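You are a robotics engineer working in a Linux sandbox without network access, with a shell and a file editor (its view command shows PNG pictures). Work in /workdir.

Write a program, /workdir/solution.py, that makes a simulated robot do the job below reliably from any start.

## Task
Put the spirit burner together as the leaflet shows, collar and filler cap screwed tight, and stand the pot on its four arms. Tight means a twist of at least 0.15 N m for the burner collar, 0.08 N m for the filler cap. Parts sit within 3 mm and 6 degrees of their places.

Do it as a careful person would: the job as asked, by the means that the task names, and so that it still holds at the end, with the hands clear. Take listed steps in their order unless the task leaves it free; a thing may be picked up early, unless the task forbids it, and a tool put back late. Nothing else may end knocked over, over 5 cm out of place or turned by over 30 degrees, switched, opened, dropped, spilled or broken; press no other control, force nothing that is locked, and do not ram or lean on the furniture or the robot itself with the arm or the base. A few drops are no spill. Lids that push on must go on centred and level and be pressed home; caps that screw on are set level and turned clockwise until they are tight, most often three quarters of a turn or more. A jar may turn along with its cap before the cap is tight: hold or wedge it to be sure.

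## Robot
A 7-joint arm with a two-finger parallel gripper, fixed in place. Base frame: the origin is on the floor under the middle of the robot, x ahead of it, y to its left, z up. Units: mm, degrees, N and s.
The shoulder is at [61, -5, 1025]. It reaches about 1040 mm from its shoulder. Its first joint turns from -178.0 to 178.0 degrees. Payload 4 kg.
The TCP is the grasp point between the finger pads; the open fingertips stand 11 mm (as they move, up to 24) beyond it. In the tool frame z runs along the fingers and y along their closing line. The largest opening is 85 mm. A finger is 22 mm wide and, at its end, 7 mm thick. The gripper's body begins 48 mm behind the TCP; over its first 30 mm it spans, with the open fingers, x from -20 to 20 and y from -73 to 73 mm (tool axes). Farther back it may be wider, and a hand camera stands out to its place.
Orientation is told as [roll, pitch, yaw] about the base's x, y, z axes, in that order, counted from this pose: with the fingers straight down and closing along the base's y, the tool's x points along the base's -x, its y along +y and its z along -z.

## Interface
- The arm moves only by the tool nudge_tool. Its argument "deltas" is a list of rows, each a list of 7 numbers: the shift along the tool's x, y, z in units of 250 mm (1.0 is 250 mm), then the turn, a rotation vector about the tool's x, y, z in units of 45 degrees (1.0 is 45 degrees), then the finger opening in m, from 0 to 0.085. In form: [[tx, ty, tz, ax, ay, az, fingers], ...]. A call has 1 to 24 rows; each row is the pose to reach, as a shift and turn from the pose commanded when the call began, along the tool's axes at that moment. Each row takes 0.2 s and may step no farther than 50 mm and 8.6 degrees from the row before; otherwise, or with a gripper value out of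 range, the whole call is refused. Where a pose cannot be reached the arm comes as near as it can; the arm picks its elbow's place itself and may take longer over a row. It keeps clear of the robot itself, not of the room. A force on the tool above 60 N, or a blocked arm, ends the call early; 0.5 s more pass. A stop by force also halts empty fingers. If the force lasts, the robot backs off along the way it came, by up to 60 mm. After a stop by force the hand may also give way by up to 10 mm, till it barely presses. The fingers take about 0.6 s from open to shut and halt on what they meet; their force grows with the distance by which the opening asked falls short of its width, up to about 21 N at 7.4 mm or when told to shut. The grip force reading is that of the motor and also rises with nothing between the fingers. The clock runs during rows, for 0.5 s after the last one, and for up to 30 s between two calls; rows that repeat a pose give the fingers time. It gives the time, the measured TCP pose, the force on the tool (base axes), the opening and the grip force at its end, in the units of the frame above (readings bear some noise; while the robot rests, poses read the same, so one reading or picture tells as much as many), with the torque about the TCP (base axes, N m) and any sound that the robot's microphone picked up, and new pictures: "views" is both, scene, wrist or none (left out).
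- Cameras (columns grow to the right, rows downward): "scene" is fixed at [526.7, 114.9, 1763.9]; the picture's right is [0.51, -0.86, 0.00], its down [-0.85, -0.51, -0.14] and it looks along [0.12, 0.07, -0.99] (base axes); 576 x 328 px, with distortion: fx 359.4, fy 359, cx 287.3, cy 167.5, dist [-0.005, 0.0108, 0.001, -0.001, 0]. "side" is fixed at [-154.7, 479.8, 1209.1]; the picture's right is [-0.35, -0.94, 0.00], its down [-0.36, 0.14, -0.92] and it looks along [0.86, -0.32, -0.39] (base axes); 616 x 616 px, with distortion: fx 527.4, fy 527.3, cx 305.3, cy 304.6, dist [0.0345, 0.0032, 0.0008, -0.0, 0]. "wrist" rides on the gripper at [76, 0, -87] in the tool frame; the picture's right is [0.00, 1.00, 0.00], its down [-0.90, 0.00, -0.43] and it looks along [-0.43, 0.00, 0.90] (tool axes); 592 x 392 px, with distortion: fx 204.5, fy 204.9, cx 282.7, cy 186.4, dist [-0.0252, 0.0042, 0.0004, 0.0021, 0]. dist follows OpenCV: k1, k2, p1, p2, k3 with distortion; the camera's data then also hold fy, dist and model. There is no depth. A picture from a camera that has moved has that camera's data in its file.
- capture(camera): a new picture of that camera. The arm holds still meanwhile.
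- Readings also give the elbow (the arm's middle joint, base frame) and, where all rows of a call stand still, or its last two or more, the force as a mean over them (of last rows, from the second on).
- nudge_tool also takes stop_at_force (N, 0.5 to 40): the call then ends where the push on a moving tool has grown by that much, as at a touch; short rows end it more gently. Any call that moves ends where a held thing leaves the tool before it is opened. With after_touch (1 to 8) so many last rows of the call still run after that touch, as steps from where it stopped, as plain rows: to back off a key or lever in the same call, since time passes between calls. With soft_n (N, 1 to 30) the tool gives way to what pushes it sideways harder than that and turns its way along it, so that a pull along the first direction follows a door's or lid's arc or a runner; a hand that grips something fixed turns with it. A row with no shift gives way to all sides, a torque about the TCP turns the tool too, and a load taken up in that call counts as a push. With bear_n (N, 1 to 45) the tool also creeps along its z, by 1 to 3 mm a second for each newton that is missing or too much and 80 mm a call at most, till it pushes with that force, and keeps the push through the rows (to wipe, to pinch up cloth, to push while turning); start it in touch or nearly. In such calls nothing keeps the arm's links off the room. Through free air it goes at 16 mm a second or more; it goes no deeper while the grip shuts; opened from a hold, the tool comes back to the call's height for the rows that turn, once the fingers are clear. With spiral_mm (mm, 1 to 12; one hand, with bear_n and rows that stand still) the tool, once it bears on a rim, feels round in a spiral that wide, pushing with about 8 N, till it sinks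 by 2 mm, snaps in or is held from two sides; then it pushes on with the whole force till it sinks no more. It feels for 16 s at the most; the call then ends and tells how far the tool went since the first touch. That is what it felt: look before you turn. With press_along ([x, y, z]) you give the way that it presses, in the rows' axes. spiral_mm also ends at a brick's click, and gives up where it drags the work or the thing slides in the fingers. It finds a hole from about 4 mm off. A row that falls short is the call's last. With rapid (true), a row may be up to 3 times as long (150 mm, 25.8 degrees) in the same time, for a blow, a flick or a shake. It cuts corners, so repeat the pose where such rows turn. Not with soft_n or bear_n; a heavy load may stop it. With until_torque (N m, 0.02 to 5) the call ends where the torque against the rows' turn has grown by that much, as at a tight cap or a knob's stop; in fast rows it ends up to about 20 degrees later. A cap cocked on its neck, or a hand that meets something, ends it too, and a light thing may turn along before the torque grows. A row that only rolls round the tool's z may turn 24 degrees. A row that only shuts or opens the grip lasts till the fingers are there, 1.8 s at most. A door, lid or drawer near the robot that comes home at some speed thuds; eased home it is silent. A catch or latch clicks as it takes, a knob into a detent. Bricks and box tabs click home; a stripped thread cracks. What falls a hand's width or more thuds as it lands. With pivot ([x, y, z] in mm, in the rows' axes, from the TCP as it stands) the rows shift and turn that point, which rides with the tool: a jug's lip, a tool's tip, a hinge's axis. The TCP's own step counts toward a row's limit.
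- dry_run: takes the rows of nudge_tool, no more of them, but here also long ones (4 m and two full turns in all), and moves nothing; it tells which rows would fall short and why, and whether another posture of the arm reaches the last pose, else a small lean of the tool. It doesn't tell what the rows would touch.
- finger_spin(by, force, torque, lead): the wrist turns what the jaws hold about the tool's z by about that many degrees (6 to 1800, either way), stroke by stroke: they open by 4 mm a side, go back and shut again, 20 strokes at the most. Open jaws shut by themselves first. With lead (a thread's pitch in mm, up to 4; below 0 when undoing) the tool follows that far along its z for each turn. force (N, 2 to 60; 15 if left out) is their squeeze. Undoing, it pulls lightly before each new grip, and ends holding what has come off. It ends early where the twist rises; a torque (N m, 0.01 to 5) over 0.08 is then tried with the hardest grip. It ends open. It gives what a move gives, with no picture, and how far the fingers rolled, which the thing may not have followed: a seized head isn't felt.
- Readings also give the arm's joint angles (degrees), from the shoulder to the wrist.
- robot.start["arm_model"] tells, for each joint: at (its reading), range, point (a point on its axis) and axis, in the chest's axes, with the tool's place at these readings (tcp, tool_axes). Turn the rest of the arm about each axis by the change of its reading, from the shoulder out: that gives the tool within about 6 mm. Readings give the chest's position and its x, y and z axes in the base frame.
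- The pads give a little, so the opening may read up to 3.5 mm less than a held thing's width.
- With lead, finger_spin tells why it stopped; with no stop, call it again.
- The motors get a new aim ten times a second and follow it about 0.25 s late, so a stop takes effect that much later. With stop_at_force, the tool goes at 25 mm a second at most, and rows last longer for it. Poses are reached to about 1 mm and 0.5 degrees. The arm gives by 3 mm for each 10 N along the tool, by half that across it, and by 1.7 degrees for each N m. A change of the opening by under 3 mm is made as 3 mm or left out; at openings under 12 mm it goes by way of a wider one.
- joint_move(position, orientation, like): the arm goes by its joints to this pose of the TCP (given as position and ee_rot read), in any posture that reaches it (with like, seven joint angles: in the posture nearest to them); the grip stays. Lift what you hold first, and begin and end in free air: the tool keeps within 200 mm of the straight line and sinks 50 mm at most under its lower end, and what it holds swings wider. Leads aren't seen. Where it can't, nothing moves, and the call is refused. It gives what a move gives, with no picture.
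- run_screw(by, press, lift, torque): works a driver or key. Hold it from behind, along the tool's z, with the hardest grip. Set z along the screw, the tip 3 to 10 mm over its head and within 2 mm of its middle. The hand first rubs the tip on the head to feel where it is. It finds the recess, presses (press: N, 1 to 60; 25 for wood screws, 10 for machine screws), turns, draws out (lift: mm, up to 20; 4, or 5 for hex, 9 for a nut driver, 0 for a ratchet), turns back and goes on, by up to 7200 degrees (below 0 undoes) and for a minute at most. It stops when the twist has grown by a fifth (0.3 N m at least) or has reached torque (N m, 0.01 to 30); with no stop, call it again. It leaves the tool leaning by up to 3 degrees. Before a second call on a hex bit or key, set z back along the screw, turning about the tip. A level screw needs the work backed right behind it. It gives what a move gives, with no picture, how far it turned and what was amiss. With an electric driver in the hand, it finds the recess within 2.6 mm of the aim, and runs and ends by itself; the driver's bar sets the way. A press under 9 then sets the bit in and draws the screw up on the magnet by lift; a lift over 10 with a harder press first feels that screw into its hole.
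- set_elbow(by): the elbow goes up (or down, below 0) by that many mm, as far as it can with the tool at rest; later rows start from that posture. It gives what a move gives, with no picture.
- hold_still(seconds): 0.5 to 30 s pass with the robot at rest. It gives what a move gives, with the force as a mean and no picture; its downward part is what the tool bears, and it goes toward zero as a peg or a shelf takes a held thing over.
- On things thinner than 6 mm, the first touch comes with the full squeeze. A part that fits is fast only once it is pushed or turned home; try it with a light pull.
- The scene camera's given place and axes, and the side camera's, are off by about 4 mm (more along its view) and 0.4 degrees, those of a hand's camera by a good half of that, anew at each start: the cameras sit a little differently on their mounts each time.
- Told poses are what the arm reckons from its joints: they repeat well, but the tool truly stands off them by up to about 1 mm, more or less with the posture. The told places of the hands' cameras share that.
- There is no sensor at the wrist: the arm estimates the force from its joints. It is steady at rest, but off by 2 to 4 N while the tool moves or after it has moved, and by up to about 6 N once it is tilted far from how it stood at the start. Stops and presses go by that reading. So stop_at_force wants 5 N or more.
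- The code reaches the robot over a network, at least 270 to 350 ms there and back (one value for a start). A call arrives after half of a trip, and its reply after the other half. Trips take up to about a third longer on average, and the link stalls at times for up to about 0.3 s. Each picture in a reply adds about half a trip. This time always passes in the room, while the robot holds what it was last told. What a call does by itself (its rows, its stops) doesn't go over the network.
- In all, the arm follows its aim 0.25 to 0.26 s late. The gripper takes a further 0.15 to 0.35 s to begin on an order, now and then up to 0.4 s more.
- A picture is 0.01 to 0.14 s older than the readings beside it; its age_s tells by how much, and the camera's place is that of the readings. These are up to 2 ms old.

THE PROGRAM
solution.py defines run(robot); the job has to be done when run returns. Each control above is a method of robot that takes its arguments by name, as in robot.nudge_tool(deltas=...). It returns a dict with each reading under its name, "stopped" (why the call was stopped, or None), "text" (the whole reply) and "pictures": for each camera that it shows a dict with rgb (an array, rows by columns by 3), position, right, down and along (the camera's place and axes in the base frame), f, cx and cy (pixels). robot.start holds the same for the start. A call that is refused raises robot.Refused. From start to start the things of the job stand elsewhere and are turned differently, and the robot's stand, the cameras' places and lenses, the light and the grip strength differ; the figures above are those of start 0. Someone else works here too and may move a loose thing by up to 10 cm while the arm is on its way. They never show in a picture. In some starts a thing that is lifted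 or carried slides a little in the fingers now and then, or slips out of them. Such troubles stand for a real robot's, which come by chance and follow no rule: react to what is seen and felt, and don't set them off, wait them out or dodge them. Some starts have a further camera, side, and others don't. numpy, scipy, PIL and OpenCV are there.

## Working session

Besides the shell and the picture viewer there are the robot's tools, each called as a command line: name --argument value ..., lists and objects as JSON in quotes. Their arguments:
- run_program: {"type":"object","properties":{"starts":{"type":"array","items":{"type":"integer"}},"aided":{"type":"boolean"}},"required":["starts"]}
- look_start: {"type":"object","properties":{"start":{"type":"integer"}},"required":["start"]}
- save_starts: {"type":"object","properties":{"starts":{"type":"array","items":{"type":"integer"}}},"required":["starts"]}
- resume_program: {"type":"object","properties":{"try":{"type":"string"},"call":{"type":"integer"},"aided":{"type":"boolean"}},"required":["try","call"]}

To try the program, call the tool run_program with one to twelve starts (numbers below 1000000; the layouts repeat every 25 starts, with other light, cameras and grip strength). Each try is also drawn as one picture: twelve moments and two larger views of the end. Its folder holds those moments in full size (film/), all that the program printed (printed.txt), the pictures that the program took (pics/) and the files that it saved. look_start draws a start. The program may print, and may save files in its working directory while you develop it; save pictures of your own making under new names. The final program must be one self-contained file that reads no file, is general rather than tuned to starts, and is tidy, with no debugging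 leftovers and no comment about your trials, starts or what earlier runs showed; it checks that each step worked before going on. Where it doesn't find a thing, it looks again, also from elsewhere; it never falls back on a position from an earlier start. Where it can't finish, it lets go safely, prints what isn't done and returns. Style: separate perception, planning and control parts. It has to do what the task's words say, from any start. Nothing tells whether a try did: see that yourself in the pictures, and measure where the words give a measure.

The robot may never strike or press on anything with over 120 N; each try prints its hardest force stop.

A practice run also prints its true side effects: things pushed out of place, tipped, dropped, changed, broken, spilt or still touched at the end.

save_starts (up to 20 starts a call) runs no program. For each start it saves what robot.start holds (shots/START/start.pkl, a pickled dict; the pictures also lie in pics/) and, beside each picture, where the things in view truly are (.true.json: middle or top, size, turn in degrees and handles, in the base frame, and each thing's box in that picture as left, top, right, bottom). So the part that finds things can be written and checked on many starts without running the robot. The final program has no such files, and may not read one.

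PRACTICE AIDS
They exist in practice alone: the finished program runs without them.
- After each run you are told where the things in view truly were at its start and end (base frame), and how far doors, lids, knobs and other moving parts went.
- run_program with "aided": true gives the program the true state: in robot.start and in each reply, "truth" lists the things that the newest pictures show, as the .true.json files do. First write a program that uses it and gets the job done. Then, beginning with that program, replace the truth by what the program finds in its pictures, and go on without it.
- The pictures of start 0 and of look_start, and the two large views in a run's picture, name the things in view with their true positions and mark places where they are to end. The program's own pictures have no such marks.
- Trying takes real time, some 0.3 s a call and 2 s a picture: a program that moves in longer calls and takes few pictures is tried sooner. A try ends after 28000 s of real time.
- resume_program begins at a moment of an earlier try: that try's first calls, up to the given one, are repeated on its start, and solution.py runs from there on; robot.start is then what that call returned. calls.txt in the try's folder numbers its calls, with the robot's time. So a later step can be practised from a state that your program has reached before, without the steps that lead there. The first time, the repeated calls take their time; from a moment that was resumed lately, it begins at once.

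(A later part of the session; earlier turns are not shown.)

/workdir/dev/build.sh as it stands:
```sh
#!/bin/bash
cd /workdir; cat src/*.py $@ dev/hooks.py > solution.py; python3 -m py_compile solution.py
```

```bash
cd /workdir; cat src/7_control.py src/8_job.py
```

```text
# ======================================================================================
# Control
# ======================================================================================


class Mishap(Exception):
    """A step went wrong in a way that a fresh look and another try may mend."""


class Arm:
    """Moves the tool through poses of the base frame and keeps the latest readings."""

    def __init__(self, robot):
        self.robot = robot
        self.mount = Mount()
        self.reading = robot.start
        self.aim = self.tool
        self.opening = min(FULL_OPENING, self.width)

    @property
    def tool(self):
        angles = Rotation.from_euler("xyz", self.reading["ee_rot"], degrees=True)
        return Pose(self.reading["position"], angles.as_matrix() @ pointing_down(180))

    @property
    def width(self):
        return self.reading["gripper_width"]

    @property
    def force(self):
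        return np.array(self.reading.get("mean force") or self.reading["ft_force"])

    @property
    def roll(self):
        return self.reading["joint angles"][6]

    @property
    def stopped(self):
        return self.reading.get("stopped") or ""

    def view(self):
        """The hand camera's picture of where the arm now stands."""
        pictures = self.reading.get("pictures") or {}
        picture = pictures.get("wrist") or self.robot.capture(camera="wrist")["pictures"]["wrist"]
        return View(picture, self.mount, self.tool, self.width)

    def order(self, name, **arguments):
        try:
            self.reading = getattr(self.robot, name)(**arguments)
        except self.robot.Refused as refusal:
            raise Mishap(f"the robot refused: {refusal}") from None

    def rows(self, poses):
        steps = [self.aim.inverse() @ pose for pose in poses]
        return [[*map(float, np.r_[step.p / 250, turn_vector(step.R) / 45, self.opening / 1000])] for step in steps]

    def send(self, poses, look=False, **options):
        """Runs through the poses, one a row. Tells whether the tool got to the last one."""
        for first in range(0, len(poses), 24):
            batch = poses[first:first + 24]
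            views = "wrist" if look and first + 24 >= len(poses) else "none"
            self.order("nudge_tool", deltas=self.rows(batch), views=views, **options)
            goal, tool = batch[-1], self.tool
            miss, twist = tool.p - goal.p, turn_vector(tool.R @ goal.R.T)
            # The readings scatter about the commanded pose, so a small miss moves the reckoning only a little.
            trust = 1 if self.reading["stopped"] or norm(miss) > 1.5 or norm(twist) > 1 else 0.25
            self.aim = Pose(goal.p + trust * miss, turn(trust * twist) @ goal.R)
            if self.reading["stopped"] or norm(miss) > 5 or norm(twist) > 3:
                return False
        return True

    def move(self, *goals, step=45, look=False, **options):
        poses = passage(self.aim, goals, self.roll, step)
        return self.send(poses + poses[-1:], look, **options)

    def set_opening(self, opening):
        self.opening = float(np.clip(opening, 0, FULL_OPENING))
        self.send([self.aim] * 3)

    def feel_down(self):
        """Bears down and feels round for a way in."""
        self.send([self.aim] * 3, bear_n=10, spiral_mm=4, press_along=[*map(float, -Z @ self.aim.R)])
        self.aim = self.tool

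    def spin(self, angle, torque):
        """Makes a stroke on a thread, clockwise or, below 0, back. Tells whether it met the torque."""
        self.order("finger_spin", by=angle, lead=float(np.copysign(THREAD_LEAD, angle)), torque=torque)
        self.aim, self.opening = self.tool, self.width
        return "twist" in self.stopped


# ======================================================================================
# The job
# ======================================================================================


class Stuck(Exception):
    """The job cannot be finished."""


class Job:
    """Takes the parts in the leaflet's order: finds each, brings it to its seat and checks that it sits there."""

    def __init__(self, robot):
        self.arm, self.bench = Arm(robot), Bench()
        self.planner = Planner(self.bench)
        self.grip = None
        self.surveys = 0
        self.rejected = collections.defaultdict(list)
        self.tries = collections.Counter()
        self.done = set()

    # ---- Getting about and looking

    def travel(self, goal, look=False):
        arm = self.arm
        for _ in range(2):
            poses = self.planner.route(arm.aim, goal, arm.roll, arm.opening, self.grip)
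            if arm.send(poses + poses[-1:], look):
                return
            if arm.stopped:
                raise Mishap(arm.stopped)
        raise Mishap("the arm fell short")

    def look_from(self, poses):
        self.arm.opening = FULL_OPENING
        views = []
        for pose in poses:
            try:
                self.travel(pose, look=True)
            except Mishap:
                if self.arm.stopped:
                    raise
            views.append(self.arm.view())
        return views

    def glance(self, place, heading):
        """A view from high up, for when nothing is yet known of the bench."""
        arm = self.arm
        goal = within_reach(Pose(place, pointing_down(heading)))
        level = max(arm.aim.p[2], place[2])
        above = [Pose(at_height(end.p, level), pointing_down(lean_and_heading(end.R)[1])) for end in (arm.aim, goal)]
        arm.move(*map(within_reach, above), goal, look=True)
        return arm.view()

    def arrive(self):
        """Finds the tank and the board, and learns from the tank how the hand's camera sits."""
        arm, pictures = self.arm, self.arm.reading["pictures"]
        arm.opening, level = FULL_OPENING, arm.aim.p[2]
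        fixed = [View(pictures[name]) for name in pictures if name != "wrist"]
        sweep = (self.glance(at_height(SHOULDER + direction(side) * reach, level), side)
                 for reach in (450, 620) for side in (0, 40, -40, 80, -80))
        for view in itertools.chain(fixed, [arm.view()], sweep):
            place = spot_tank(view)
            if place is not None:
                outward = bearing(place - SHOULDER)
                view = self.glance(place + Z * 290 - direction(outward) * 30, outward)
                place = spot_tank(view)
            if place is None:
                continue
            balance(view, place)
            views = [view] + [self.glance(place + Z * 200 + direction(outward + side) * 110, outward) for side in (90, -90)]
            views += [self.glance(place + Z * 90, outward + side) for side in (0, 90, -90)]
            tank = find_tank(place, views, arm.mount)
            print('tank', tank.pose.p, tank.pose.yaw, edge_support(tank, views), arm.mount.pose.p)  # dev
            if edge_support(tank, views) > 0.55:
                self.bench.tank, self.bench.board = tank, find_board(views, tank)
                return
            arm.mount.pose = CAMERA_MOUNT
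        raise Stuck("the tank was not found")

    def survey(self):
        TAG[0] = 'survey'  # dev
        views = self.look_from(self.planner.stations(self.surveys))
        self.surveys += 1
        self.follow_tank(nearest_views(views, self.bench.tank.middle), firmly=False)
        take_stock(views, self.bench, self.rejected)
        self.planner.allot_arms()
        dev_stock(self)  # dev

    def follow_tank(self, views, firmly=True):
        """Brings the tank's pose up to date, and tells whether it stood where it was thought to stand."""
        bench, tool = self.bench, self.arm.tool
        others = list(bench.things().values()) + ([Body(self.grip.part.shape, tool @ self.grip.held)] if self.grip else [])
        tank = fit(Body(TANK, bench.tank.pose), views, STANDING, others=others)
        support = edge_support(tank, views, others)
        print('   tank moved', tank.pose.p - bench.tank.pose.p, wrap(tank.pose.yaw - bench.tank.pose.yaw), support)  # dev
        if support > 0.45:
            bench.tank.pose = tank.pose if firmly else bench.tank.pose
            return True
        place, views = bench.tank.pose.p, []
        for side in (-40, 40):
            self.travel(within_reach(Pose(place + Z * 230, pointing_down(bearing(place - SHOULDER) + side))), look=True)
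            views.append(self.arm.view())
        places = [found for found in map(spot_tank, views) if found is not None]
        tanks = [find_tank(at_height(found, bench.level), views) for found in places + [place]]
        bench.tank.pose = max(tanks, key=lambda body: edge_support(body, views)).pose
        if edge_support(bench.tank, views) < 0.35:
            raise Stuck("the tank is no longer to be seen")
        return False

    def locate(self, part):
        """The part as it lies now, seen from near by, and those views."""
        bench = self.bench
        for _ in range(5):
            if part not in bench.loose:
                self.survey()
            if part not in bench.loose:
                continue
            body = bench.loose[part]
            place = body.pose.to_outer(part.shape.heart)
            TAG[0] = 'locate ' + part.name  # dev
            views = self.look_from(self.planner.lookouts(self.arm.aim, body, 3))
            if part in bench.stowed:
                others = bench.bodies(part)
                share, support = 1, edge_support(fit(body, views, STOWED, (4, 3, 2, 2), others), views, others)
            else:
                body, share, support = recognise(part, place, views, bench)
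            dev_found(self, part, body, share, support)  # dev
            if support > 0.42 and share + support > 0.85:
                bench.loose[part] = body
                return body, views
            self.rejected[part].append(bench.loose.pop(part).middle)
        raise Stuck(f"the {part.name} was not found")

    # ---- Taking and leaving

    def pick(self, part, body, views):
        arm, bench = self.arm, self.bench
        grip = self.planner.grip(arm.aim, part, body, self.tries[part])
        if grip is None:
            raise Mishap("there is no room to grip it")
        print('   grip', grip.goal, grip.held.p, grip.held.tilt, grip.width, grip.opening)  # dev
        TAG[0] = 'pick ' + part.name  # dev
        arm.opening = grip.opening
        self.travel(within_reach(body.pose @ grip.held.inverse() @ grip.stand_off), look=True)
        others, last = [bench.board, *bench.bodies(part)], [arm.view()]
        still = fit(Body(part.shape, body.pose), last, (2, 2, FIXED, FIXED, FIXED, FIXED), (3, 2), others)
        print('   still', still.pose.p - body.pose.p, edge_support(still, last, others))  # dev
        if edge_support(still, last, others) < 0.3:
            raise Mishap("it is no longer there")
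        fit(body, views + last, (2, 2, FIXED, FIXED, FIXED, FIXED), (2, 2), others)
        tool = body.pose @ grip.held.inverse()
        if not arm.move(tool, step=5, stop_at_force=8) and norm(arm.aim.p - tool.p) > 3:
            raise Mishap("the fingers met something")
        # To get a flat thing the fingertips have to feel for the ground.
        if not arm.stopped and body.corners[:, 2].max() < bench.ground(body.middle) + 6.5:
            arm.move(tool.shifted(-Z * 6), step=1, stop_at_force=6)
        if arm.stopped:
            arm.move(arm.aim.shifted(Z * 0.8))
        grip.held = grip.held.shifted(arm.tool.to_inner(tool.p) * (1, 0, 1))
        arm.set_opening(0)
        if abs(arm.width - grip.width + 0.5) > min(3.5, 0.7 * grip.width):
            raise Mishap("the fingers did not close on it")
        grip.width, self.grip = arm.width, grip
        del bench.loose[part]
        bench.stowed.discard(part)
        TAG[0] = 'lift ' + part.name  # dev
        if not arm.move(arm.aim.shifted(Z * LIFT), step=10):
            raise Mishap(arm.stopped or "it could not be lifted")

    def holds(self):
        return self.grip is not None and self.arm.width > self.grip.width - min(3, self.grip.width / 2)

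    def check_grip(self):
        """Looks whether the part still lies in the fingers as it did, and takes note if it has slid."""
        if not self.holds():
            raise Mishap("it slipped out of the fingers")
        grip, view = self.grip, self.arm.view()
        drop = slide(grip.part.shape, grip.held, view)
        if drop: print('   SLID', drop)  # dev
        grip.held = grip.held.shifted(-Z * drop @ view.tool.R)
        dev_hand(self)  # dev

    def let_go(self):
        """Opens the fingers and draws them off what they held."""
        arm, grip = self.arm, self.grip
        arm.set_opening(max(arm.width, grip.width + 10))
        self.grip = None
        arm.move(within_reach(arm.aim @ grip.stand_off), step=10)

    def dock(self, berths):
        """Lowers the part in the hand into one of the berths, feeling for the way in if it stands on a rim."""
        arm, grip = self.arm, self.grip
        berth = self.planner.docking(arm.aim, grip, berths)[1]
        if berth is None:
            raise Mishap("its place cannot be reached so")
        depth = berth.seat.p[2] + THREAD_DEPTH * bool(grip.part.torque)

        def tool_at(height):
            return berth.host.pose @ Pose(at_height(berth.seat.p, height), berth.seat.R) @ grip.held.inverse()

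        def height():
            return berth.host.pose.to_inner((arm.tool @ grip.held).p)[2]

        TAG[0] = 'dock ' + grip.part.name  # dev
        for _ in range(3):
            self.travel(tool_at(berth.entry + HOVER), look=True)
            self.check_grip()
            if berth.host is self.bench.tank and not self.follow_tank([arm.view()]):
                continue
            arm.move(tool_at(berth.entry + 5), step=3, stop_at_force=7)
            if not arm.stopped:
                arm.move(tool_at(depth - 2.5), step=1.5, stop_at_force=7)
            print('   down', berth.host.pose.to_inner((arm.tool @ grip.held).p) - at_height(berth.seat.p, depth))  # dev
            if self.holds() and height() > berth.rim - 2:
                arm.feel_down()
                print('   SPIRAL', berth.host.pose.to_inner((arm.tool @ grip.held).p) - at_height(berth.seat.p, depth))  # dev
            if height() < berth.entry - 3 or not self.holds():
                return
            arm.move(arm.aim.shifted(Z * max(4, berth.entry + HOVER - height())), step=5)
        raise Mishap("it did not go down into its place")

    def lay_down(self):
        """Puts the part in the hand on a free spot of the board."""
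        arm = self.arm
        TAG[0] = 'rest ' + self.grip.part.name  # dev
        tool = self.planner.resting(arm.aim, self.grip)
        if tool is None:
            raise Stuck(f"there is no room to set the {self.grip.part.name} down")
        self.travel(tool.shifted(Z * 25), look=True)
        self.check_grip()
        if arm.move(tool.shifted(Z * 6), step=3, stop_at_force=8):
            arm.move(tool.shifted(-Z * 0.3), step=1.2, stop_at_force=7)

    def put_aside(self, slots):
        """Leaves the part in the hand in one of the slots, or else on the board."""
        part = self.grip.part
        if self.planner.docking(self.arm.aim, self.grip, slots)[1]:
            self.dock(slots)
            self.bench.stowed.add(part)
        else:
            self.lay_down()
        self.bench.loose[part] = Body(part.shape, self.arm.tool @ self.grip.held)
        self.let_go()

    def free_hand(self):
        """After a mishap: gets the hand empty and up from the bench."""
        arm, bench = self.arm, self.bench
        if self.grip and (self.grip.part in bench.seated or not self.holds()):
            self.let_go()
        elif not self.grip and arm.opening == 0:
            arm.set_opening(arm.width + 14)
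        rise = np.clip(bench.level + 130 - arm.aim.p[2], 0, 60)
        arm.move(within_reach(arm.aim.shifted(rise * (Z if self.grip else -arm.aim.axis))), step=10)
        if self.grip:
            slots = bench.free_slots(self.grip.part) if self.grip.goal == "seat" else []
            self.grip.goal = "board"
            self.put_aside(slots)

    # ---- Putting together

    def take_hold(self, part):
        """Brings the open fingers from above round a part that stands on its thread."""
        arm, grip = self.arm, central_grip(part)
        berth = self.planner.docking(arm.aim, grip, [self.bench.seat(part)])[1]
        if berth is None:
            raise Stuck(f"the {part.name} cannot be reached from above")
        on_tank = (berth.seat @ grip.held.inverse()).shifted(Z * THREAD_DEPTH)
        arm.opening = grip.opening
        self.travel(within_reach(self.bench.tank.pose @ on_tank @ grip.stand_off), look=True)
        if not self.follow_tank([arm.view()]) or not arm.move(self.bench.tank.pose @ on_tank, step=5, stop_at_force=8):
            raise Mishap("the fingers did not get round it")
        self.grip = grip

    def screw(self, part, loosen):
        """Turns a part that stands on its thread, stroke by stroke, and tells whether it got tight."""
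        arm = self.arm
        TAG[0] = 'screw ' + part.name  # dev
        if self.grip and not self.grip.screwing:
            self.let_go()
        if not self.grip:
            self.take_hold(part)
        start = arm.aim
        for _ in range(2 * loosen):
            arm.set_opening(self.grip.opening)
            arm.move(start.turned(-Z * STROKE, start.p))
            arm.spin(-STROKE, 2 * part.torque)
        for stroke in range(16):
            if stroke or loosen:
                arm.opening = max(arm.opening, self.grip.width + 10)
                arm.move(start.shifted(-Z * min(THREAD_DEPTH, THREAD_LEAD * stroke * STROKE / 360)))
            if arm.spin(STROKE, part.torque):
                print('   tight after', stroke + 1)  # dev
                return True
        return False

    def inspect(self, part):
        """Looks from two sides whether a part sits on its seat. One that does not counts as loose again, unless it is
        caught on its thread."""
        bench = self.bench
        TAG[0] = 'check ' + part.name  # dev
        views = self.look_from(self.planner.lookouts(self.arm.aim, bench.things()[part], 2))
        self.follow_tank(views)
        body, shift, angle, support = off_seat(part, views, bench)
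        print('   SITS', shift @ bench.tank.pose.R, angle, support)  # dev
        if support > 0.4 and norm(shift) < 2.8 and angle < 5.7:
            return
        if not (part.torque and support > 0.4 and norm(shift[:2]) < 5):
            del bench.seated[part]
            bench.loose[part] = body
        raise Mishap("it does not sit right")

    def advance(self, part):
        """Takes a part to its seat, or as far toward it as one grip allows."""
        bench = self.bench
        caught = part in bench.seated
        if not caught:
            self.pick(part, *self.locate(part))
            if self.grip.goal != "seat":
                self.put_aside(bench.free_slots(part) if self.grip.goal == "slot" else [])
                return
            self.dock([bench.seat(part)])
            bench.seated[part] = part.seat
        fast = not part.torque or (caught or self.holds()) and self.screw(part, loosen=caught)
        if self.grip:
            self.let_go()
        self.inspect(part)
        if fast:
            self.done.add(part)

    def next_part(self):
        """The leaflet's next part. Of the arms, those in the rack go first, which makes room there for the others."""
        left = [part for part in PARTS if part not in self.done]
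        racked = [part for part in left if part in self.bench.stowed]
        return racked[0] if left[0] in ARMS and racked else left[0]

    def assemble(self):
        in_order = True
        while len(self.done) < len(PARTS):
            part = self.next_part()
            self.tries[part] += 1
            if self.tries[part] > 12:
                raise Stuck(f"the {part.name} could not be put in its place")
            print('=====', part.name)  # dev
            try:
                if in_order:
                    self.advance(part)
                else:
                    self.free_hand()
                    self.survey()
                    in_order = True
            except Mishap as mishap:
                print(f"{part.name}: {mishap}")
                in_order = False

    def withdraw(self):
        """Leaves whatever the hand holds on the board and lifts the hand clear."""
        arm = self.arm
        with contextlib.suppress(Mishap, Stuck):
            if self.grip:
                self.free_hand()
        with contextlib.suppress(Mishap):
            if self.grip:
                arm.move(arm.aim.shifted(-Z * 200), step=5, stop_at_force=8)
                self.let_go()
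            arm.move(within_reach(arm.aim.shifted(Z * 100)), step=20)


def run(robot):
    job = Job(robot)
    try:
        job.arrive()
        job.survey()
        job.assemble()
        print("The burner is together and the pot stands on it.")
    except (Stuck, Mishap) as reason:
        print(f"Stopped: {reason}. Not done:", ", ".join(part.name for part in PARTS if part not in job.done))
    job.withdraw()
```

```bash
cd /workdir; cat src/3_views.py src/4_finding.py; cat dev/hooks.py; ls dev; cat dev/ev.sh dev/l.sh
```

```text
# ======================================================================================
# Perception: pictures, and fitting shapes to their edges
# ======================================================================================

BOARD_GREY = 128
FIXED = 1e-3
SLIDING = (20, 20, FIXED, FIXED, FIXED, FIXED)
STANDING = (20, 20, FIXED, FIXED, FIXED, 20)
LEVEL = (20, 20, 20, FIXED, FIXED, 20)
STOWED = (3, 3, 0.3, 1.5, 1.5, 1.5)
FREE = (20, 20, 20, 30, 30, 30)


class Mount:
    """Where the hand's camera sits on the tool, and the gains that make the board read a mid grey."""

    def __init__(self):
        self.pose = CAMERA_MOUNT
        self.gains = np.ones(3)


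class View:
    """A picture with its camera: a fixed one, or the hand's if the tool's pose is given."""

    def __init__(self, picture, mount=None, tool=None, opening=None):
        self.rgb = np.asarray(picture["rgb"])[..., :3]
        self.focal = np.array([picture["f"], picture.get("fy", picture["f"])])
        self.centre = np.array([picture["cx"], picture["cy"]])
        self.distortion = np.array(picture.get("dist", np.zeros(5)), float)
        self.tool, self.opening, self.mount = tool, opening, mount or Mount()
        if tool is None:
            axes = np.transpose([picture["right"], picture["down"], picture["along"]])
            self.mount.pose = Pose(picture["position"], Rotation.from_matrix(axes).as_matrix())
        self.hand = [] if tool is None else [Body(fingers(round(opening)), tool)]

    @property
    def camera(self):
        return self.mount.pose if self.tool is None else self.tool @ self.mount.pose

    def raw(self):
        return self.rgb.astype(np.float32)

    def colours(self, pixels):
        """The balanced colours at an array of pixels."""
        grid = pixels.reshape(len(pixels), -1, 2).astype(np.float32)
        found = cv2.remap(self.raw, grid, None, cv2.INTER_CUBIC, borderMode=cv2.BORDER_REPLICATE)
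        return found.reshape(*pixels.shape[:-1], 3) * self.mount.gains

    def likeness(self, colour, pixels):
        """How well the picture fits a colour at an array of pixels."""
        logs = np.log((np.maximum(self.colours(pixels), 0) + 8) / (BOARD_GREY + 8))
        return COLOURS[colour](logs[..., 0] - logs[..., 1], logs[..., 1] - logs[..., 2], logs.max(-1))

    def uncovered(self, bodies, pixels):
        """1 at the pixels that are in the picture and show neither the hand nor one of the bodies, else 0."""
        mask = np.ones(self.rgb.shape[:2], np.uint8)
        for body in (*self.hand, *bodies):
            for solid in body.shape.solids:
                outline = cv2.convexHull(self.project((body.pose @ solid.pose).to_outer(solid.corners)).astype(np.int32))
                cv2.fillConvexPoly(mask, outline, 0)
        return cv2.remap(cv2.erode(mask, None), pixels.astype(np.float32), None, cv2.INTER_NEAREST)

    def project(self, points):
        seen = self.camera.to_inner(points)
        x, y = np.clip(seen[..., :2] / np.maximum(seen[..., 2:], 1e-3), -3, 3).T
        k1, k2, p1, p2, k3 = self.distortion
        r = x * x + y * y
        radial = 1 + r * (k1 + r * (k2 + r * k3))
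        bent = np.array([x * radial + 2 * p1 * x * y + p2 * (r + 2 * x * x),
                         y * radial + 2 * p2 * x * y + p1 * (r + 2 * y * y)])
        return bent.T * self.focal + self.centre

    def rays(self, pixels):
        flat = ((np.asarray(pixels, float) - self.centre) / self.focal).reshape(-1, 1, 2)
        straight = cv2.undistortPoints(flat, np.eye(3), self.distortion)[:, 0]
        return unit(np.c_[straight, np.ones(len(straight))]) @ self.camera.R.T

    def on_level(self, pixels, z):
        """Where the pixels' rays meet the level z."""
        eye, rays = self.camera.p, self.rays(pixels)
        return eye + rays * ((z - eye[2]) / np.minimum(rays[:, 2], -0.05))[:, None]

    def contains(self, pixels, margin=4):
        return ((pixels > margin) & (pixels < np.array(self.rgb.shape[1::-1]) - 1 - margin)).all(-1)

    def scale(self, point):
        """Pixels for each mm at a point."""
        return self.focal[0] / max(self.camera.to_inner(point)[2], 1)


@dataclass
class Edges:
    """A body's visible edges in a view: points in its own frame, their pixels and the ways across them."""
    points: np.ndarray
    pixels: np.ndarray
    normals: np.ndarray


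def visible_edges(view, body, others=()):
    eye = view.camera.p
    points, tangents = body.shape.edges(body.pose.to_inner(eye))
    places = body.pose.to_outer(points)
    seen = view.contains(view.project(places))
    for blocker in (body, *view.hand, *others):
        seen[seen] = ~blocker.hides(eye, places[seen])
    pixels = view.project(places[seen])
    ways = unit(view.project(places[seen] + 0.1 * tangents[seen] @ body.pose.R.T) - pixels)
    return Edges(points[seen], pixels, np.c_[ways[:, 1], -ways[:, 0]])


def nearest_steps(view, edges, reach):
    """The offsets in pixels to the likeliest colour step across each edge point, and how clear that step is."""
    if not len(edges.pixels):
        return np.zeros(0), np.zeros(0)
    offsets = np.arange(-reach - 1.25, reach + 1.3, 0.5)
    across = edges.pixels[:, None] + offsets[:, None] * edges.normals[:, None]
    ways = edges.normals[:, None, ::-1] * (-1, 1)
    colours = sum(view.colours(across + k * ways) for k in (-1, 0, 1)) / 3
    steps = norm(colours[:, 3:] + colours[:, 2:-1] - colours[:, 1:-2] - colours[:, :-3]) / 2
    offsets = (offsets[3:] + offsets[:-3])[1:-1] / 2
    before, here, after = steps[:, :-2], steps[:, 1:-1], steps[:, 2:]
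    likelihood = ((here >= before) & (here > after)) * np.sqrt(here) * np.exp(-(offsets / reach) ** 2 / 0.72)
    best = np.arange(len(steps)), likelihood.argmax(1)
    fraction = (before - after)[best] / np.minimum((before - 2 * here + after)[best], -1e-6)
    return offsets[best[1]] + np.clip(fraction, -1, 1) / 4, (likelihood[best] > 0) * np.clip((here[best] - 4) / 16, 0, 1)


def edge_equations(view, body, edges, targets):
    """The misses in pixels, and how they change with the body's pose and with the camera's mount."""
    places, camera = body.pose.to_outer(edges.points), view.camera
    seen = camera.to_inner(places)
    sideways = edges.normals * view.focal / seen[:, 2:]
    pull = np.c_[sideways, -(sideways * seen[:, :2]).sum(1) / seen[:, 2]] @ camera.R.T
    by_body = np.c_[pull, np.radians(np.cross(places - body.middle, pull))]
    tool = np.eye(3) if view.tool is None else view.tool.R
    by_mount = -np.c_[pull @ tool, np.radians(np.cross(places - camera.p, pull)) @ tool]
    return ((view.project(places) - targets) * edges.normals).sum(1), by_body, by_mount


def fit(body, views, slack, reaches=(5, 4, 3, 2, 2), others=(), axes=np.eye(3), mount=None):
    """Moves a body till its edges lie on those in the views.

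    slack tells how far it may well shift along and turn about the axes. With a mount, that is fitted too, and the
    finger pads, whose place on the tool is known, help with it.
    """
    frame = np.kron(np.eye(2), axes)
    stiffness = np.diag(np.r_[slack, [3 if mount else FIXED] * 3, [0.3 if mount else FIXED] * 3] ** -2.0)
    moved = np.zeros(12)
    sightings = [(view, body) for view in views]
    if mount:
        sightings += [(view, Body(Shape(*pads(view.opening)), view.tool)) for view in views[-2:]]
    for reach in reaches:
        matches = []
        for view, seen in sightings:
            edges = visible_edges(view, seen, others)
            offsets, weights = nearest_steps(view, edges, reach)
            matches.append((view, seen, edges, edges.pixels + offsets[:, None] * edges.normals, weights))
        for _ in range(3):
            matrix, vector = stiffness.copy(), -stiffness @ moved
            for view, seen, edges, targets, weights in matches:
                misses, by_body, by_mount = edge_equations(view, seen, edges, targets)
                slopes = np.c_[by_body @ frame * (seen is body), by_mount]
                weighted = slopes.T * weights / (1 + (misses / max(0.4, reach / 4)) ** 2)
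                matrix += weighted @ slopes
                vector -= weighted @ misses
            step = np.linalg.solve(matrix, vector)
            moved += step
            body.pose = body.pose.turned(axes @ step[3:6], body.middle).shifted(axes @ step[:3])
            if mount:
                mount.pose = mount.pose.turned(step[9:], mount.pose.p).shifted(step[6:9])
    return body


def edges_shown(body, views, others=()):
    """For each visible edge point of a body, how well the views show it, from 0 to 1."""
    steps = [nearest_steps(view, visible_edges(view, body, others), 2) for view in views]
    return np.concatenate([weights * np.exp(-(offsets / 1.2) ** 2) for offsets, weights in steps])


def edge_support(body, views, others=()):
    """The share of a body's visible edges that the views show."""
    shown = edges_shown(body, views, others)
    return shown.sum() / max(len(shown), 30)


# ======================================================================================
# Perception: finding things
# ======================================================================================


@dataclass
class Berth:
    """Where a part is let down on a host: its pose there, and the first and last heights at which it may catch."""
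    host: Body
    seat: Pose
    entry: float
    rim: float


class Bench:
    """What is known of the workplace: the board, the tank, the loose things and the parts on the tank."""

    def __init__(self):
        self.board = self.tank = None
        self.loose = {}
        self.stowed = set()
        self.seated = {}

    def things(self):
        return {**self.loose, **{part: Body(part.shape, self.tank.pose @ pose) for part, pose in self.seated.items()}}

    def bodies(self, without=None):
        return [self.tank, *[body for thing, body in self.things().items() if thing is not without]]

    def alike(self, thing):
        """The other bodies that have this thing's colour."""
        found = [body for other, body in self.things().items() if other is not thing and other.colour == thing.colour]
        return found + [self.tank] * (thing.colour in ("brass", "wood", "copper"))

    def seat(self, part):
        return Berth(self.tank, part.seat, *part.rims)

    def free_slots(self, part):
        """The berths in the holder that takes this kind of part."""
        taken = [self.loose[other].pose.p for other in self.stowed if other is not part]
        return [Berth(self.loose[holder], pose, *holder.rims)
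                for holder, (parts, slots) in HOLDERS.items() if part in parts and holder in self.loose
                for slot in slots for pose in slot
                if all(norm(self.loose[holder].pose.to_outer(pose.p) - place) > 15 for place in taken)]

    @property
    def level(self):
        return self.board.pose.p[2]

    def beyond(self, points):
        """How far the points lie outside the board's edge."""
        return (np.abs(self.board.pose.to_inner(points)[..., :2]) - BOARD_HALF).max(-1)

    def ground(self, points, margin=0):
        return self.level - BOARD_THICKNESS * (self.beyond(points) > margin)


def grid(half_x, half_y, cell):
    """Points of the plane z = 0, in rows along x."""
    x, y = np.meshgrid(*[np.arange(-(half // cell), half // cell + 1) * cell for half in (half_x, half_y)])
    return np.dstack([x, y, 0 * x])


def overhead(views, colour, points, covers=()):
    """How well a grid of points fits a colour: the mean of the views, where near ones count most."""
    total, weight = 0, 1e-12
    for view in views:
        pixels = view.project(points)
        nearness = view.uncovered((), pixels) / norm(points - view.camera.p) ** 4
        total = total + nearness * view.likeness(colour, pixels) * view.uncovered(covers, pixels)
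        weight = weight + nearness
    return (total / weight).astype(np.float32)


def ring_round(centre):
    """Points on the board just outside the tank."""
    return centre + (TANK_RADIUS + 14) * np.array([[direction(angle) for angle in range(0, 360, 4)]])


def spot_tank(view):
    """The tank's rough place: a round brass patch on plain grey, as far off as its size tells."""
    pixels = np.dstack(np.meshgrid(*map(np.arange, view.rgb.shape[1::-1])))
    brass = (view.likeness("brass", pixels) > 0.5).astype(np.uint8)
    brass = cv2.morphologyEx(cv2.morphologyEx(brass, cv2.MORPH_CLOSE, None), cv2.MORPH_OPEN, None)
    eye, best, found = view.camera.p, 0.55, None
    for contour in cv2.findContours(brass, cv2.RETR_EXTERNAL, cv2.CHAIN_APPROX_NONE)[0]:
        if cv2.contourArea(contour) < 600 or not view.contains(contour, 1).all():
            continue
        outline = view.on_level(contour[:, 0], eye[2] - 100)[:, :2].astype(np.float32)
        centre, radius = cv2.minEnclosingCircle(outline)
        roundness = cv2.contourArea(cv2.convexHull(outline)) / (np.pi * radius ** 2)
        place = eye + (np.r_[centre, eye[2] - 100] - eye) * TANK_RADIUS / radius - Z * 6
        disc = place + grid(55, 55, 4)
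        ring = np.log(view.colours(view.project(ring_round(place)))[0].clip(0) + 8)
        cast = np.median(ring, axis=0)
        plain = np.mean(np.ptp(ring - cast, axis=1) < 0.15) * (np.ptp(cast) < 0.45)
        score = roundness ** 2 * np.sqrt(plain * view.likeness("brass", view.project(disc)).mean())
        if score > best:
            best, found = score, place
    return found


def balance(view, place):
    """Sets the camera's gains by the board round the tank."""
    view.mount.gains = view.mount.gains * BOARD_GREY / np.median(view.colours(view.project(ring_round(place)))[0], axis=0)


def find_tank(place, views, mount=None):
    """The tank near a place: first its round body, then its sockets, then the peg and the filler neck."""
    tank = Body(Shape(TANK.solids[0]), Pose(place))
    fit(tank, views, LEVEL if mount else SLIDING, (14, 12, 10, 8, 6, 5, 4), mount=mount)
    for yaws in (range(0, 90, 3), range(0, 360, 90)):
        tank = max((Body(TANK, upright(tank.pose.p, tank.pose.yaw + yaw)) for yaw in yaws),
                   key=lambda body: edge_support(body, views))
        fit(tank, views, LEVEL if mount else STANDING, (8, 6, 5, 4, 3, 2, 2), mount=mount)
    return tank


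def find_board(views, tank):
    """The grey rectangle that the tank stands on."""
    cell = 5
    points = tank.pose.p + grid(500, 500, cell)
    grey = overhead(views, "grey", points)
    window, best = grid(350, 350, cell), []
    for yaw in range(0, 180, 2):
        outside = (np.abs(upright(-Z, yaw).to_inner(window)[..., :2]) - BOARD_HALF).max(-1)
        kernel = np.select([outside < -25, outside < 0, outside < 25], [0.2, 1, -1]).astype(np.float32)
        scores = cv2.matchTemplate(grey - 0.5, kernel, cv2.TM_CCORR)
        _, score, _, (column, row) = cv2.minMaxLoc(scores)
        best.append((score, upright(points[row + len(window) // 2, column + len(window) // 2], yaw)))
    return fit(Body(BOARD, max(best, key=lambda entry: entry[0])[1]), views, STANDING, (8, 6, 4, 3), [tank])


def spots(thing, views, bench, count):
    """The places where the views show most of a thing's colour at its size, the likeliest first."""
    cell = 2
    points = bench.board.pose.to_outer(grid(*(BOARD_HALF + 90), cell))
    height = min(thing.shape.middle[2], 20)
    points[..., 2] = bench.ground(points) + height
    likeness = overhead(views, thing.colour, points, bench.alike(thing))
    if thing.colour == "wood":
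        likeness *= bench.beyond(points) < -3
    size = 0.45 * min(thing.shape.radius, 65) / cell
    response = cv2.GaussianBlur(likeness, (0, 0), size) - 2 * cv2.GaussianBlur(likeness, (0, 0), 3 * size)
    response *= np.interp(bench.beyond(points), (25, 90), (1, 0.3))
    peaks = (response == cv2.dilate(response, np.ones((9, 9)))) & (response > 0.01)
    return points[peaks][np.argsort(-response[peaks])[:count]]


class Patch:
    """A square of one view round a place, for laying a thing's outline over its colour."""

    HALF = 20

    def __init__(self, view, thing, place, shifts, covers):
        self.eye, self.blank = view.camera.p, thing.blank
        cell = thing.shape.radius / (self.HALF - 5)
        frame = Pose(place, turn(turn_between(Z, place - self.eye)))
        margin = int(norm(shifts).max() / cell) + 1
        points = frame.to_outer(grid(self.HALF + margin, self.HALF + margin, 1) * cell)
        pixels = view.project(points)
        self.known = view.uncovered(covers, pixels).astype(np.float32)
        self.likeness = (view.likeness(thing.colour, pixels) * self.known).astype(np.float32)
        self.rays = unit(points[margin:-margin, margin:-margin] - self.eye)
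        self.offsets = ((shifts @ frame.R)[None, :, :2] / cell + margin).astype(np.float32)

    def overlap(self, body):
        """For each shift of the body, what its outline shares with the colour, and what the two cover together."""
        sight = body.pose.to_inner(self.eye), self.rays.reshape(-1, 3) @ body.pose.R
        inside = body.shape.depth(*sight) < (self.blank.depth(*sight) if self.blank else np.inf)
        inside = inside.reshape(self.rays.shape[:2]).astype(np.float32)
        border = cv2.dilate(inside, None, iterations=5) - inside
        shared = cv2.matchTemplate(self.likeness, inside, cv2.TM_CCORR)
        seen = cv2.matchTemplate(0.2 + 0.8 * self.known, inside, cv2.TM_CCORR)
        joint = seen + cv2.matchTemplate(self.likeness, border, cv2.TM_CCORR)
        return np.array([cv2.remap(table, self.offsets, None, cv2.INTER_LINEAR)[0] for table in (shared, joint)])


def sketches(thing, place, views, bench):
    """The thing in each of its attitudes, shifted to where it best covers its colour, with that share; best first."""
    step = 1.2 + thing.shape.radius / 15
    shifts = np.array(list(itertools.product(range(-6, 7), repeat=3))) * step
    patches = [Patch(view, thing, place, shifts, bench.alike(thing)) for view in views]
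    found = []
    for attitude in thing.attitudes:
        body = Body(thing.shape, Pose(place - attitude @ thing.shape.heart, attitude))
        shared, joint = sum(patch.overlap(body) for patch in patches)
        sunk = bench.ground(place + shifts, -8) - body.corners[:, 2].min() - shifts[:, 2]
        shares = shared / joint - 0.03 * np.maximum(sunk - step, 0) - 0.002 * np.maximum(-sunk - BOARD_THICKNESS, 0)
        body.pose = body.pose.shifted(shifts[shares.argmax()])
        found.append((shares.max(), body))
    return sorted(found, key=lambda entry: -entry[0])


def recognise(thing, place, views, bench):
    """The thing near a place as it lies there, with how well its colour and its edges agree with the views."""
    others = [bench.board, *bench.bodies(thing)]
    ranked = sketches(thing, place, views, bench)
    finalists = ranked[:8] + [entry for entry in ranked[8:] if entry[1].pose.tilt % 180 < 1 and not thing.keyed]
    results = []
    for share, body in finalists:
        fit(body, views, LEVEL if thing in HOLDERS else FREE, (6, 4, 3, 2), others)
        results.append((share, body, edges_shown(body, views, others)))
    count = max(len(shown) for _, _, shown in results) + 1
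    share, body, _ = max(results, key=lambda entry: entry[0] + 2 * (entry[2] - 0.45).sum() / count)
    settle(thing, body, views, bench)
    return body, share, edge_support(body, views, others)


def settle(thing, body, views, bench):
    """Refines a body's pose. One that is nearly level and nearly on the ground is taken to stand there."""
    others = [bench.board, *bench.bodies(thing)]
    fit(body, views, FREE, (3, 2, 2), others)
    if thing.reversible and body.pose.tilt > 90:
        body.pose = body.pose.turned(body.pose.R[:, 0] * 180, body.middle)
    if not thing.keyed:
        body.pose = Pose(body.pose.p, turn(Z * bearing(body.pose.axis)) @ turn(Y * body.pose.tilt))
    normal = body.pose.R[:, 1] if thing in ARMS else body.pose.axis
    level = [axis for axis in (Z, -Z) if angle_between(normal, axis) < 10]
    if level:
        standing = Body(body.shape, body.pose.turned(turn_between(normal, level[0]), body.middle))
        floating = standing.corners[:, 2].min() - bench.ground(body.middle)
        if abs(floating) < 4:
            body.pose = standing.pose.shifted(-Z * floating)
            fit(body, views, STANDING if thing.keyed else SLIDING, (3, 2, 2), others)


def nearest_views(views, place, count=4):
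    """The views that show a place from nearest."""
    seeing = [view for view in views if view.uncovered((), view.project(place + grid(20, 20, 20))).all()]
    return sorted(seeing, key=lambda view: norm(view.camera.p - place))[:count]


def search(thing, views, bench, rejected=()):
    """The body that is likeliest to be this thing anywhere on or by the board, or None."""
    best, found = 0.6, None
    for place in spots(thing, views, bench, 6):
        near = nearest_views(views, place)
        if len(near) < 2:
            continue
        body, share, support = recognise(thing, place, near, bench)
        doubts = sum(norm(body.middle - other) < 20 for other in rejected)
        score = share + support - max(0, bench.beyond(body.middle) - 30) / 200 - 0.2 * doubts
        if score > best and not any(other.gap(body.middle[None], 0) < -2 for other in bench.bodies(thing)):
            best, found = score, body
        if best > 1.3:
            break
    return found


def occupant(part, holder, slot, views, bench):
    """The part as it stands in a holder's slot, or None if the slot is empty."""
    near = nearest_views(views, holder.pose.to_outer(slot[0].p), 5)
    others = bench.bodies(part)
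    bodies = [fit(Body(part.shape, holder.pose @ pose), near, STOWED, (3, 2, 2), others) for pose in slot]
    body = max(bodies, key=lambda body: edge_support(body, near, others))
    return body if near and edge_support(body, near, others) > 0.3 else None


def take_stock(views, bench, rejected):
    """Finds the holders and all parts that are not yet on the tank."""
    bench.loose, bench.stowed = {}, set()
    for thing, (parts, slots) in HOLDERS.items():
        holder = search(thing, views, bench)
        if holder is None:
            continue
        bench.loose[thing] = holder
        wanted = [part for part in parts if part not in bench.seated]
        for slot in slots:
            body = occupant(wanted[0], holder, slot, views, bench) if wanted else None
            if body is not None:
                bench.stowed.add(wanted[0])
                bench.loose[wanted.pop(0)] = body
    for part in sorted(PARTS, key=lambda part: (part is TUBE or part in ARMS, -part.shape.radius)):
        if part not in bench.seated and part not in bench.loose:
            body = search(part, views, bench, rejected[part])
            if body is not None:
                bench.loose[part] = body


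def slide(shape, held, view):
    """How far a gripped shape has slid down from its pose in the tool's frame: 0 unless the view clearly shows it."""
    def shown(drop):
        return edge_support(Body(shape, (view.tool @ held).shifted(-Z * drop)), [view]) + 0.15 * (drop == 0)

    return max([0, *range(2, 13)], key=shown)


def off_seat(part, views, bench):
    """A part as it is seen about its seat: the body, how far and how much turned it is from there, and how well it shows."""
    others, seat = bench.bodies(part), Body(part.shape, bench.tank.pose @ part.seat)
    body = fit(Body(part.shape, seat.pose), views, (4, 4, 6, 3, 3, 3 if part.keyed else FIXED), others=others)
    return body, body.middle - seat.middle, norm(turn_vector(body.pose.R @ seat.pose.R.T)), edge_support(body, views, others)


# ---- dev hooks
import pickle as _pk, time as _time
LOG=[]; TAG=['']; TRUTH={}
_f=open('log.txt','a'); _t0=_time.time()
np.set_printoptions(precision=2,suppress=True,linewidth=200)
def print(*a): _f.write(' '.join(f'{x:.2f}' if isinstance(x,float) else str(x) for x in a)+'\n'); _f.flush()
_known=('time_s','position','ee_rot','ft_force','mean force','moment','gripper_width','grip_force','joint angles','elbow',"joints allow a turn about the tool's z of",'chest position','chest axes')
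class Spy:
    def __init__(s,r): s._r=r; s.start=r.start; s.Refused=r.Refused; s.n=0; s.last=r.start; s.note('start',r.start,{})
    def note(s,name,r,k):
        if 'position' in r: s.last=r
        for t in r.get('truth') or []:
            if t['name']!='pot arm' and 'tilt' in t: TRUTH[t['name']]=t
        arms=[t for t in r.get('truth') or [] if t['name']=='pot arm']
        if arms: TRUTH['arms']=arms
        if r.get('pictures'): LOG.append((TAG[0],dict(s.last,pictures=r['pictures'],truth=r.get('truth'),n=s.n)))
        if 'position' in r:
            o={a:b for a,b in k.items() if a not in('deltas','views')}
            print(f"  #{s.n} {r['time_s']:.0f}s",name[:5],len(k.get('deltas',[])),o or '',r['position'],r['ee_rot'],'F',r.get('mean force') or r['ft_force'],r['moment'],'w',r['gripper_width'],r['grip_force'],np.round(r['joint angles']).astype(int).tolist(),'STOP '+r['stopped'] if r['stopped'] else '',f'pic{len(LOG)-1}' if r.get('pictures') else '',*[l for l in r['text'].split('\n') if l.split(':')[0] not in _known and l not in('done','')and l!=r['stopped']])
        else: print(f'  #{s.n}',name,f'pic{len(LOG)-1}' if r.get('pictures') else r['text'][:300])
    def __getattr__(s,name):
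        def f(**k):
            r=getattr(s._r,name)(**k); s.n+=1; s.note(name,r,k); return r
        return f
def dev_truth(part,body):
    ts=TRUTH.get('arms',[]) if part in ARMS else [TRUTH[k] for k in [{'pot':'one cup pot'}.get(part.name,part.name)] if k in TRUTH]
    return min(ts,key=lambda t:norm(body.middle-t['centre'])) if ts else None
def dev_err(part,body):
    t=dev_truth(part,body)
    return f"at {body.middle.round(1)} tilt {body.pose.tilt:.0f}" if t is None else f"err {(body.middle-t['centre']).round(1)} tilt {body.pose.tilt:.0f}/{t['tilt']}"+(' !!!' if norm(body.middle-t['centre'])>6 else '')
def dev_stock(job):
    print('   stock:',' | '.join(th.name.split()[-1]+' '+dev_err(th,b) for th,b in job.bench.loose.items() if '!' in dev_err(th,b) or not TRUTH),'MISSING',[p.name for p in PARTS if p not in job.bench.loose and p not in job.bench.seated])
def dev_found(job,part,body,share,support): print('   FOUND',part.name,dev_err(part,body),float(share),float(support))
def dev_hand(job):
    b=Body(job.grip.part.shape,job.arm.tool@job.grip.held)
    if TRUTH: print('   hand truth',dev_err(job.grip.part,b))
_run=run
def run(robot):
    try: _run(Spy(robot))
    except Exception:
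        import traceback; print(traceback.format_exc()); raise
    finally: print('real',round(_time.time()-_t0)); _pk.dump(LOG,open('log.pkl','wb'))
build.sh
e1.py
e2.py
e3.py
e4.py
e5.py
e6.py
e7.py
e8.py
ed.py
ev.sh
fit0.py
hooks.py
l.sh
lg.sh
lg2.sh
lib.py
m2.py
m3.py
m4.py
m5.py
m6.py
meas.py
s.sh
x0.py
x1.py
#!/bin/bash
# events only: mishaps, spirals, slides, non-seat grips
for r in /workdir/runs/$1_start*; do echo -n "${r##*_start}: "; grep -v '^  #' $r/log.txt | awk '/^=====/{p=$0; sub(/===== /,"",p); next} /SPIRAL|SLID|grip (board|slot)|!!!/{print "["p"]" $0; next} /^[a-zA-Z]/&&!/^tank/{print}' | sed 's/  */ /g; s/\[ /[/g; s/ \]/]/g; s/\b0\././g' | cut -c1-${3:-110} | uniq -c | sed 's/^ *1 //; s/^ *//' | tr '\n' ';' | cut -c1-${2:-900}; echo; done
#!/bin/bash
# usage: l.sh RUN 'from-pattern' nlines : calls, shortened
sed -n "/$2/,\$p" /workdir/runs/$1/log.txt | tail -n +${4:-1} | head -${3:-30} | sed -E "s/\[(-?[0-9]+, ){6}-?[0-9]+\]//; s/\{'stop_at_force': ([0-9]+)\}/f\1/; s/\{'bear_n[^}]*\}/spiral/; s/\{'by[^}]*\}//; s/; the commanded pose is now the measured one//; s/: the force on the tool changed by as much as was asked/ force/; s/nudge //; s/, / /g; s/  */ /g; s/\b0\././g" | cut -c1-${5:-190}
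```

```bash
cd /workdir; dev/build.sh; cat tmp/u23.py; cat tmp/u24.py; cat tmp/u17.py | head -60
```

```text
from u17 import *
def lying(p,rs,b):
    for _ in range(200):
        R=turn(Z*rs.uniform(0,360))
        if p in ARMS: R=R@turn(X*rs.choice([90,-90]))
        elif p.name=='pot': R=R@turn(X*rs.choice([95,-95]))
        else: R=R@turn(Y*(rs.choice([90,180]) if p.name in('burner collar','flame crown','filler cap') else 100 if p.name=='copper snuffer' else 90))
        c=b.board.pose.to_outer(np.r_[rs.uniform(-1,1,2)*(BOARD_HALF-20),0])
        body=Body(p.shape,Pose(c-R@p.shape.middle,R)); body.pose=body.pose.shifted(Z*(737-body.corners[:,2].min()))
        pts=np.vstack([(body.pose@s.pose).to_outer(s.rims[0]) for s in p.shape.solids])
        if min(o.gap(pts,5) for o in b.bodies(p))>=5 and b.beyond(pts).max()<5: return body
if __name__=='__main__':
  for pi in map(int,sys.argv[2:]):
    for k in range(int(sys.argv[1])):
        rs=np.random.RandomState(k*17+pi); s=rs.randint(25); b=bench_of(s); pl=Planner(b); pl.allot_arms(); p=PARTS[pi]
        for q in PARTS[:pi]: b.loose.pop(q,None); b.stowed.discard(q); b.seated[q]=q.seat
        b.stowed.discard(p); b.loose[p]=body=lying(p,rs,b); out=[]; t0=time.time()
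        sim(b,pl,p,Pose((550,200,900),pointing_down(20)),out,True)
        print(k,s,b.board.pose.to_inner(body.middle)[:2].round(),round(body.pose.tilt),p.name[-5:],'|'.join(o[6:] for o in out),f'{time.time()-t0:.0f}s',flush=True)
from u23 import *
import collections
pi,k=map(int,sys.argv[1:3])
rs=np.random.RandomState(k*17+pi); s=rs.randint(25); b=bench_of(s); pl=Planner(b); pl.allot_arms(); p=PARTS[pi]
for q in PARTS[:pi]: b.loose.pop(q,None); b.stowed.discard(q); b.seated[q]=q.seat
b.stowed.discard(p); b.loose[p]=body=lying(p,rs,b)
orig=pl.appraise_grip; log=[]
def spy(part,body,hold,pitch,axes,goal):
    r=orig(part,body,hold,pitch,axes,goal); log.append((goal,round(pitch),round(r[0],1))); return r
pl.appraise_grip=spy; start=Pose((550,200,900),pointing_down(20))
for it in range(3):
    body=b.loose[p]; log.clear()
    print('at',b.board.pose.to_inner(body.middle),'axis',round(bearing(body.pose.axis)),'near',[(t.name,round(o.gap(body.corners,30))) for t,o in b.things().items() if t is not p and o.gap(body.corners,30)<30],b.tank.gap(body.corners,30))
    g=pl.grip(start,p,body,it*2+1); print(len(log),collections.Counter(l[0] for l in log),[l for l in log if l[0]!="board"][:10])
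    if g is None or g.goal!='board': break
    pick=body.pose@g.held.inverse(); del b.loose[p]; start=pl.resting(pick,g); b.loose[p]=Body(p.shape,start@g.held)
body=b.loose[p]
for hold,pitch,on in approaches(p):
    t=body.pose@on
    if hold.width==12 and abs(pitch)==45 and t.tilt>100:
        g=Grip(p,on.inverse(),12,26,'slot'); print(pitch,round(strain(t),1),round(pl.exposure(t.shifted(Z*10),26,6,p),1),t.R[:,0],[round(pl.docking(t,g,[be])[0],1) for be in b.free_slots(p)+[b.seat(p)]])
from u15 import *
def sim(b,pl,p,start,out,always=False):
    for k in range(5):
        g=pl.grip(start,p,b.loose[p],k+1)
        if g is None: out.append(p.name[-5:]+' NONE'); break
        pick=b.loose[p].pose@g.held.inverse(); del b.loose[p]; b.stowed.discard(p)
        desc=f"{p.name[-5:]} w{g.width:.0f} p{180-g.held.tilt:.0f}"
        if g.goal=='board':
            tool=pl.resting(pick,g)
            if tool is None: out.append(desc+' NOREST'); break
            b.loose[p]=Body(p.shape,tool@g.held); start=tool; out.append(desc+f' board t{b.loose[p].pose.tilt:.0f}'); continue
        c,be=pl.docking(pick,g,[b.seat(p)] if g.goal=='seat' else b.free_slots(p)); tool=be.host.pose@be.seat@g.held.inverse(); start=tool
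        if g.goal=='slot': b.loose[p]=Body(p.shape,be.host.pose@be.seat); b.stowed.add(p); out.append(desc+f' slot c{c:.1f}'); continue
        L=max(norm(to_wrist(pick.shifted(Z*LIFT))),norm(to_wrist(tool.shifted(Z*(p.rims[0]+HOVER-p.seat.p[2])))))
        if always or k or L>724 or g.held.tilt<170 or (c>1.5 and not p.torque) or (p in ARMS and g.width>5): out.append(desc+f" L{L:.0f} c{c:.1f}")
        break
    b.loose.pop(p,None)
    return start
if __name__=='__main__':
  for s in map(int,sys.argv[1:]):
    b=bench_of(s); pl=Planner(b); start=Pose((550,200,900),pointing_down(20)); out=[]; t0=time.time(); pl.allot_arms(); out.append(f"{time.time()-t0:.1f}s")
    for p in PARTS:
        if p in b.loose: start=sim(b,pl,p,start,out)
        b.seated[p]=p.seat
    print(s,'|'.join(out),f'{time.time()-t0:.0f}s',flush=True)
```

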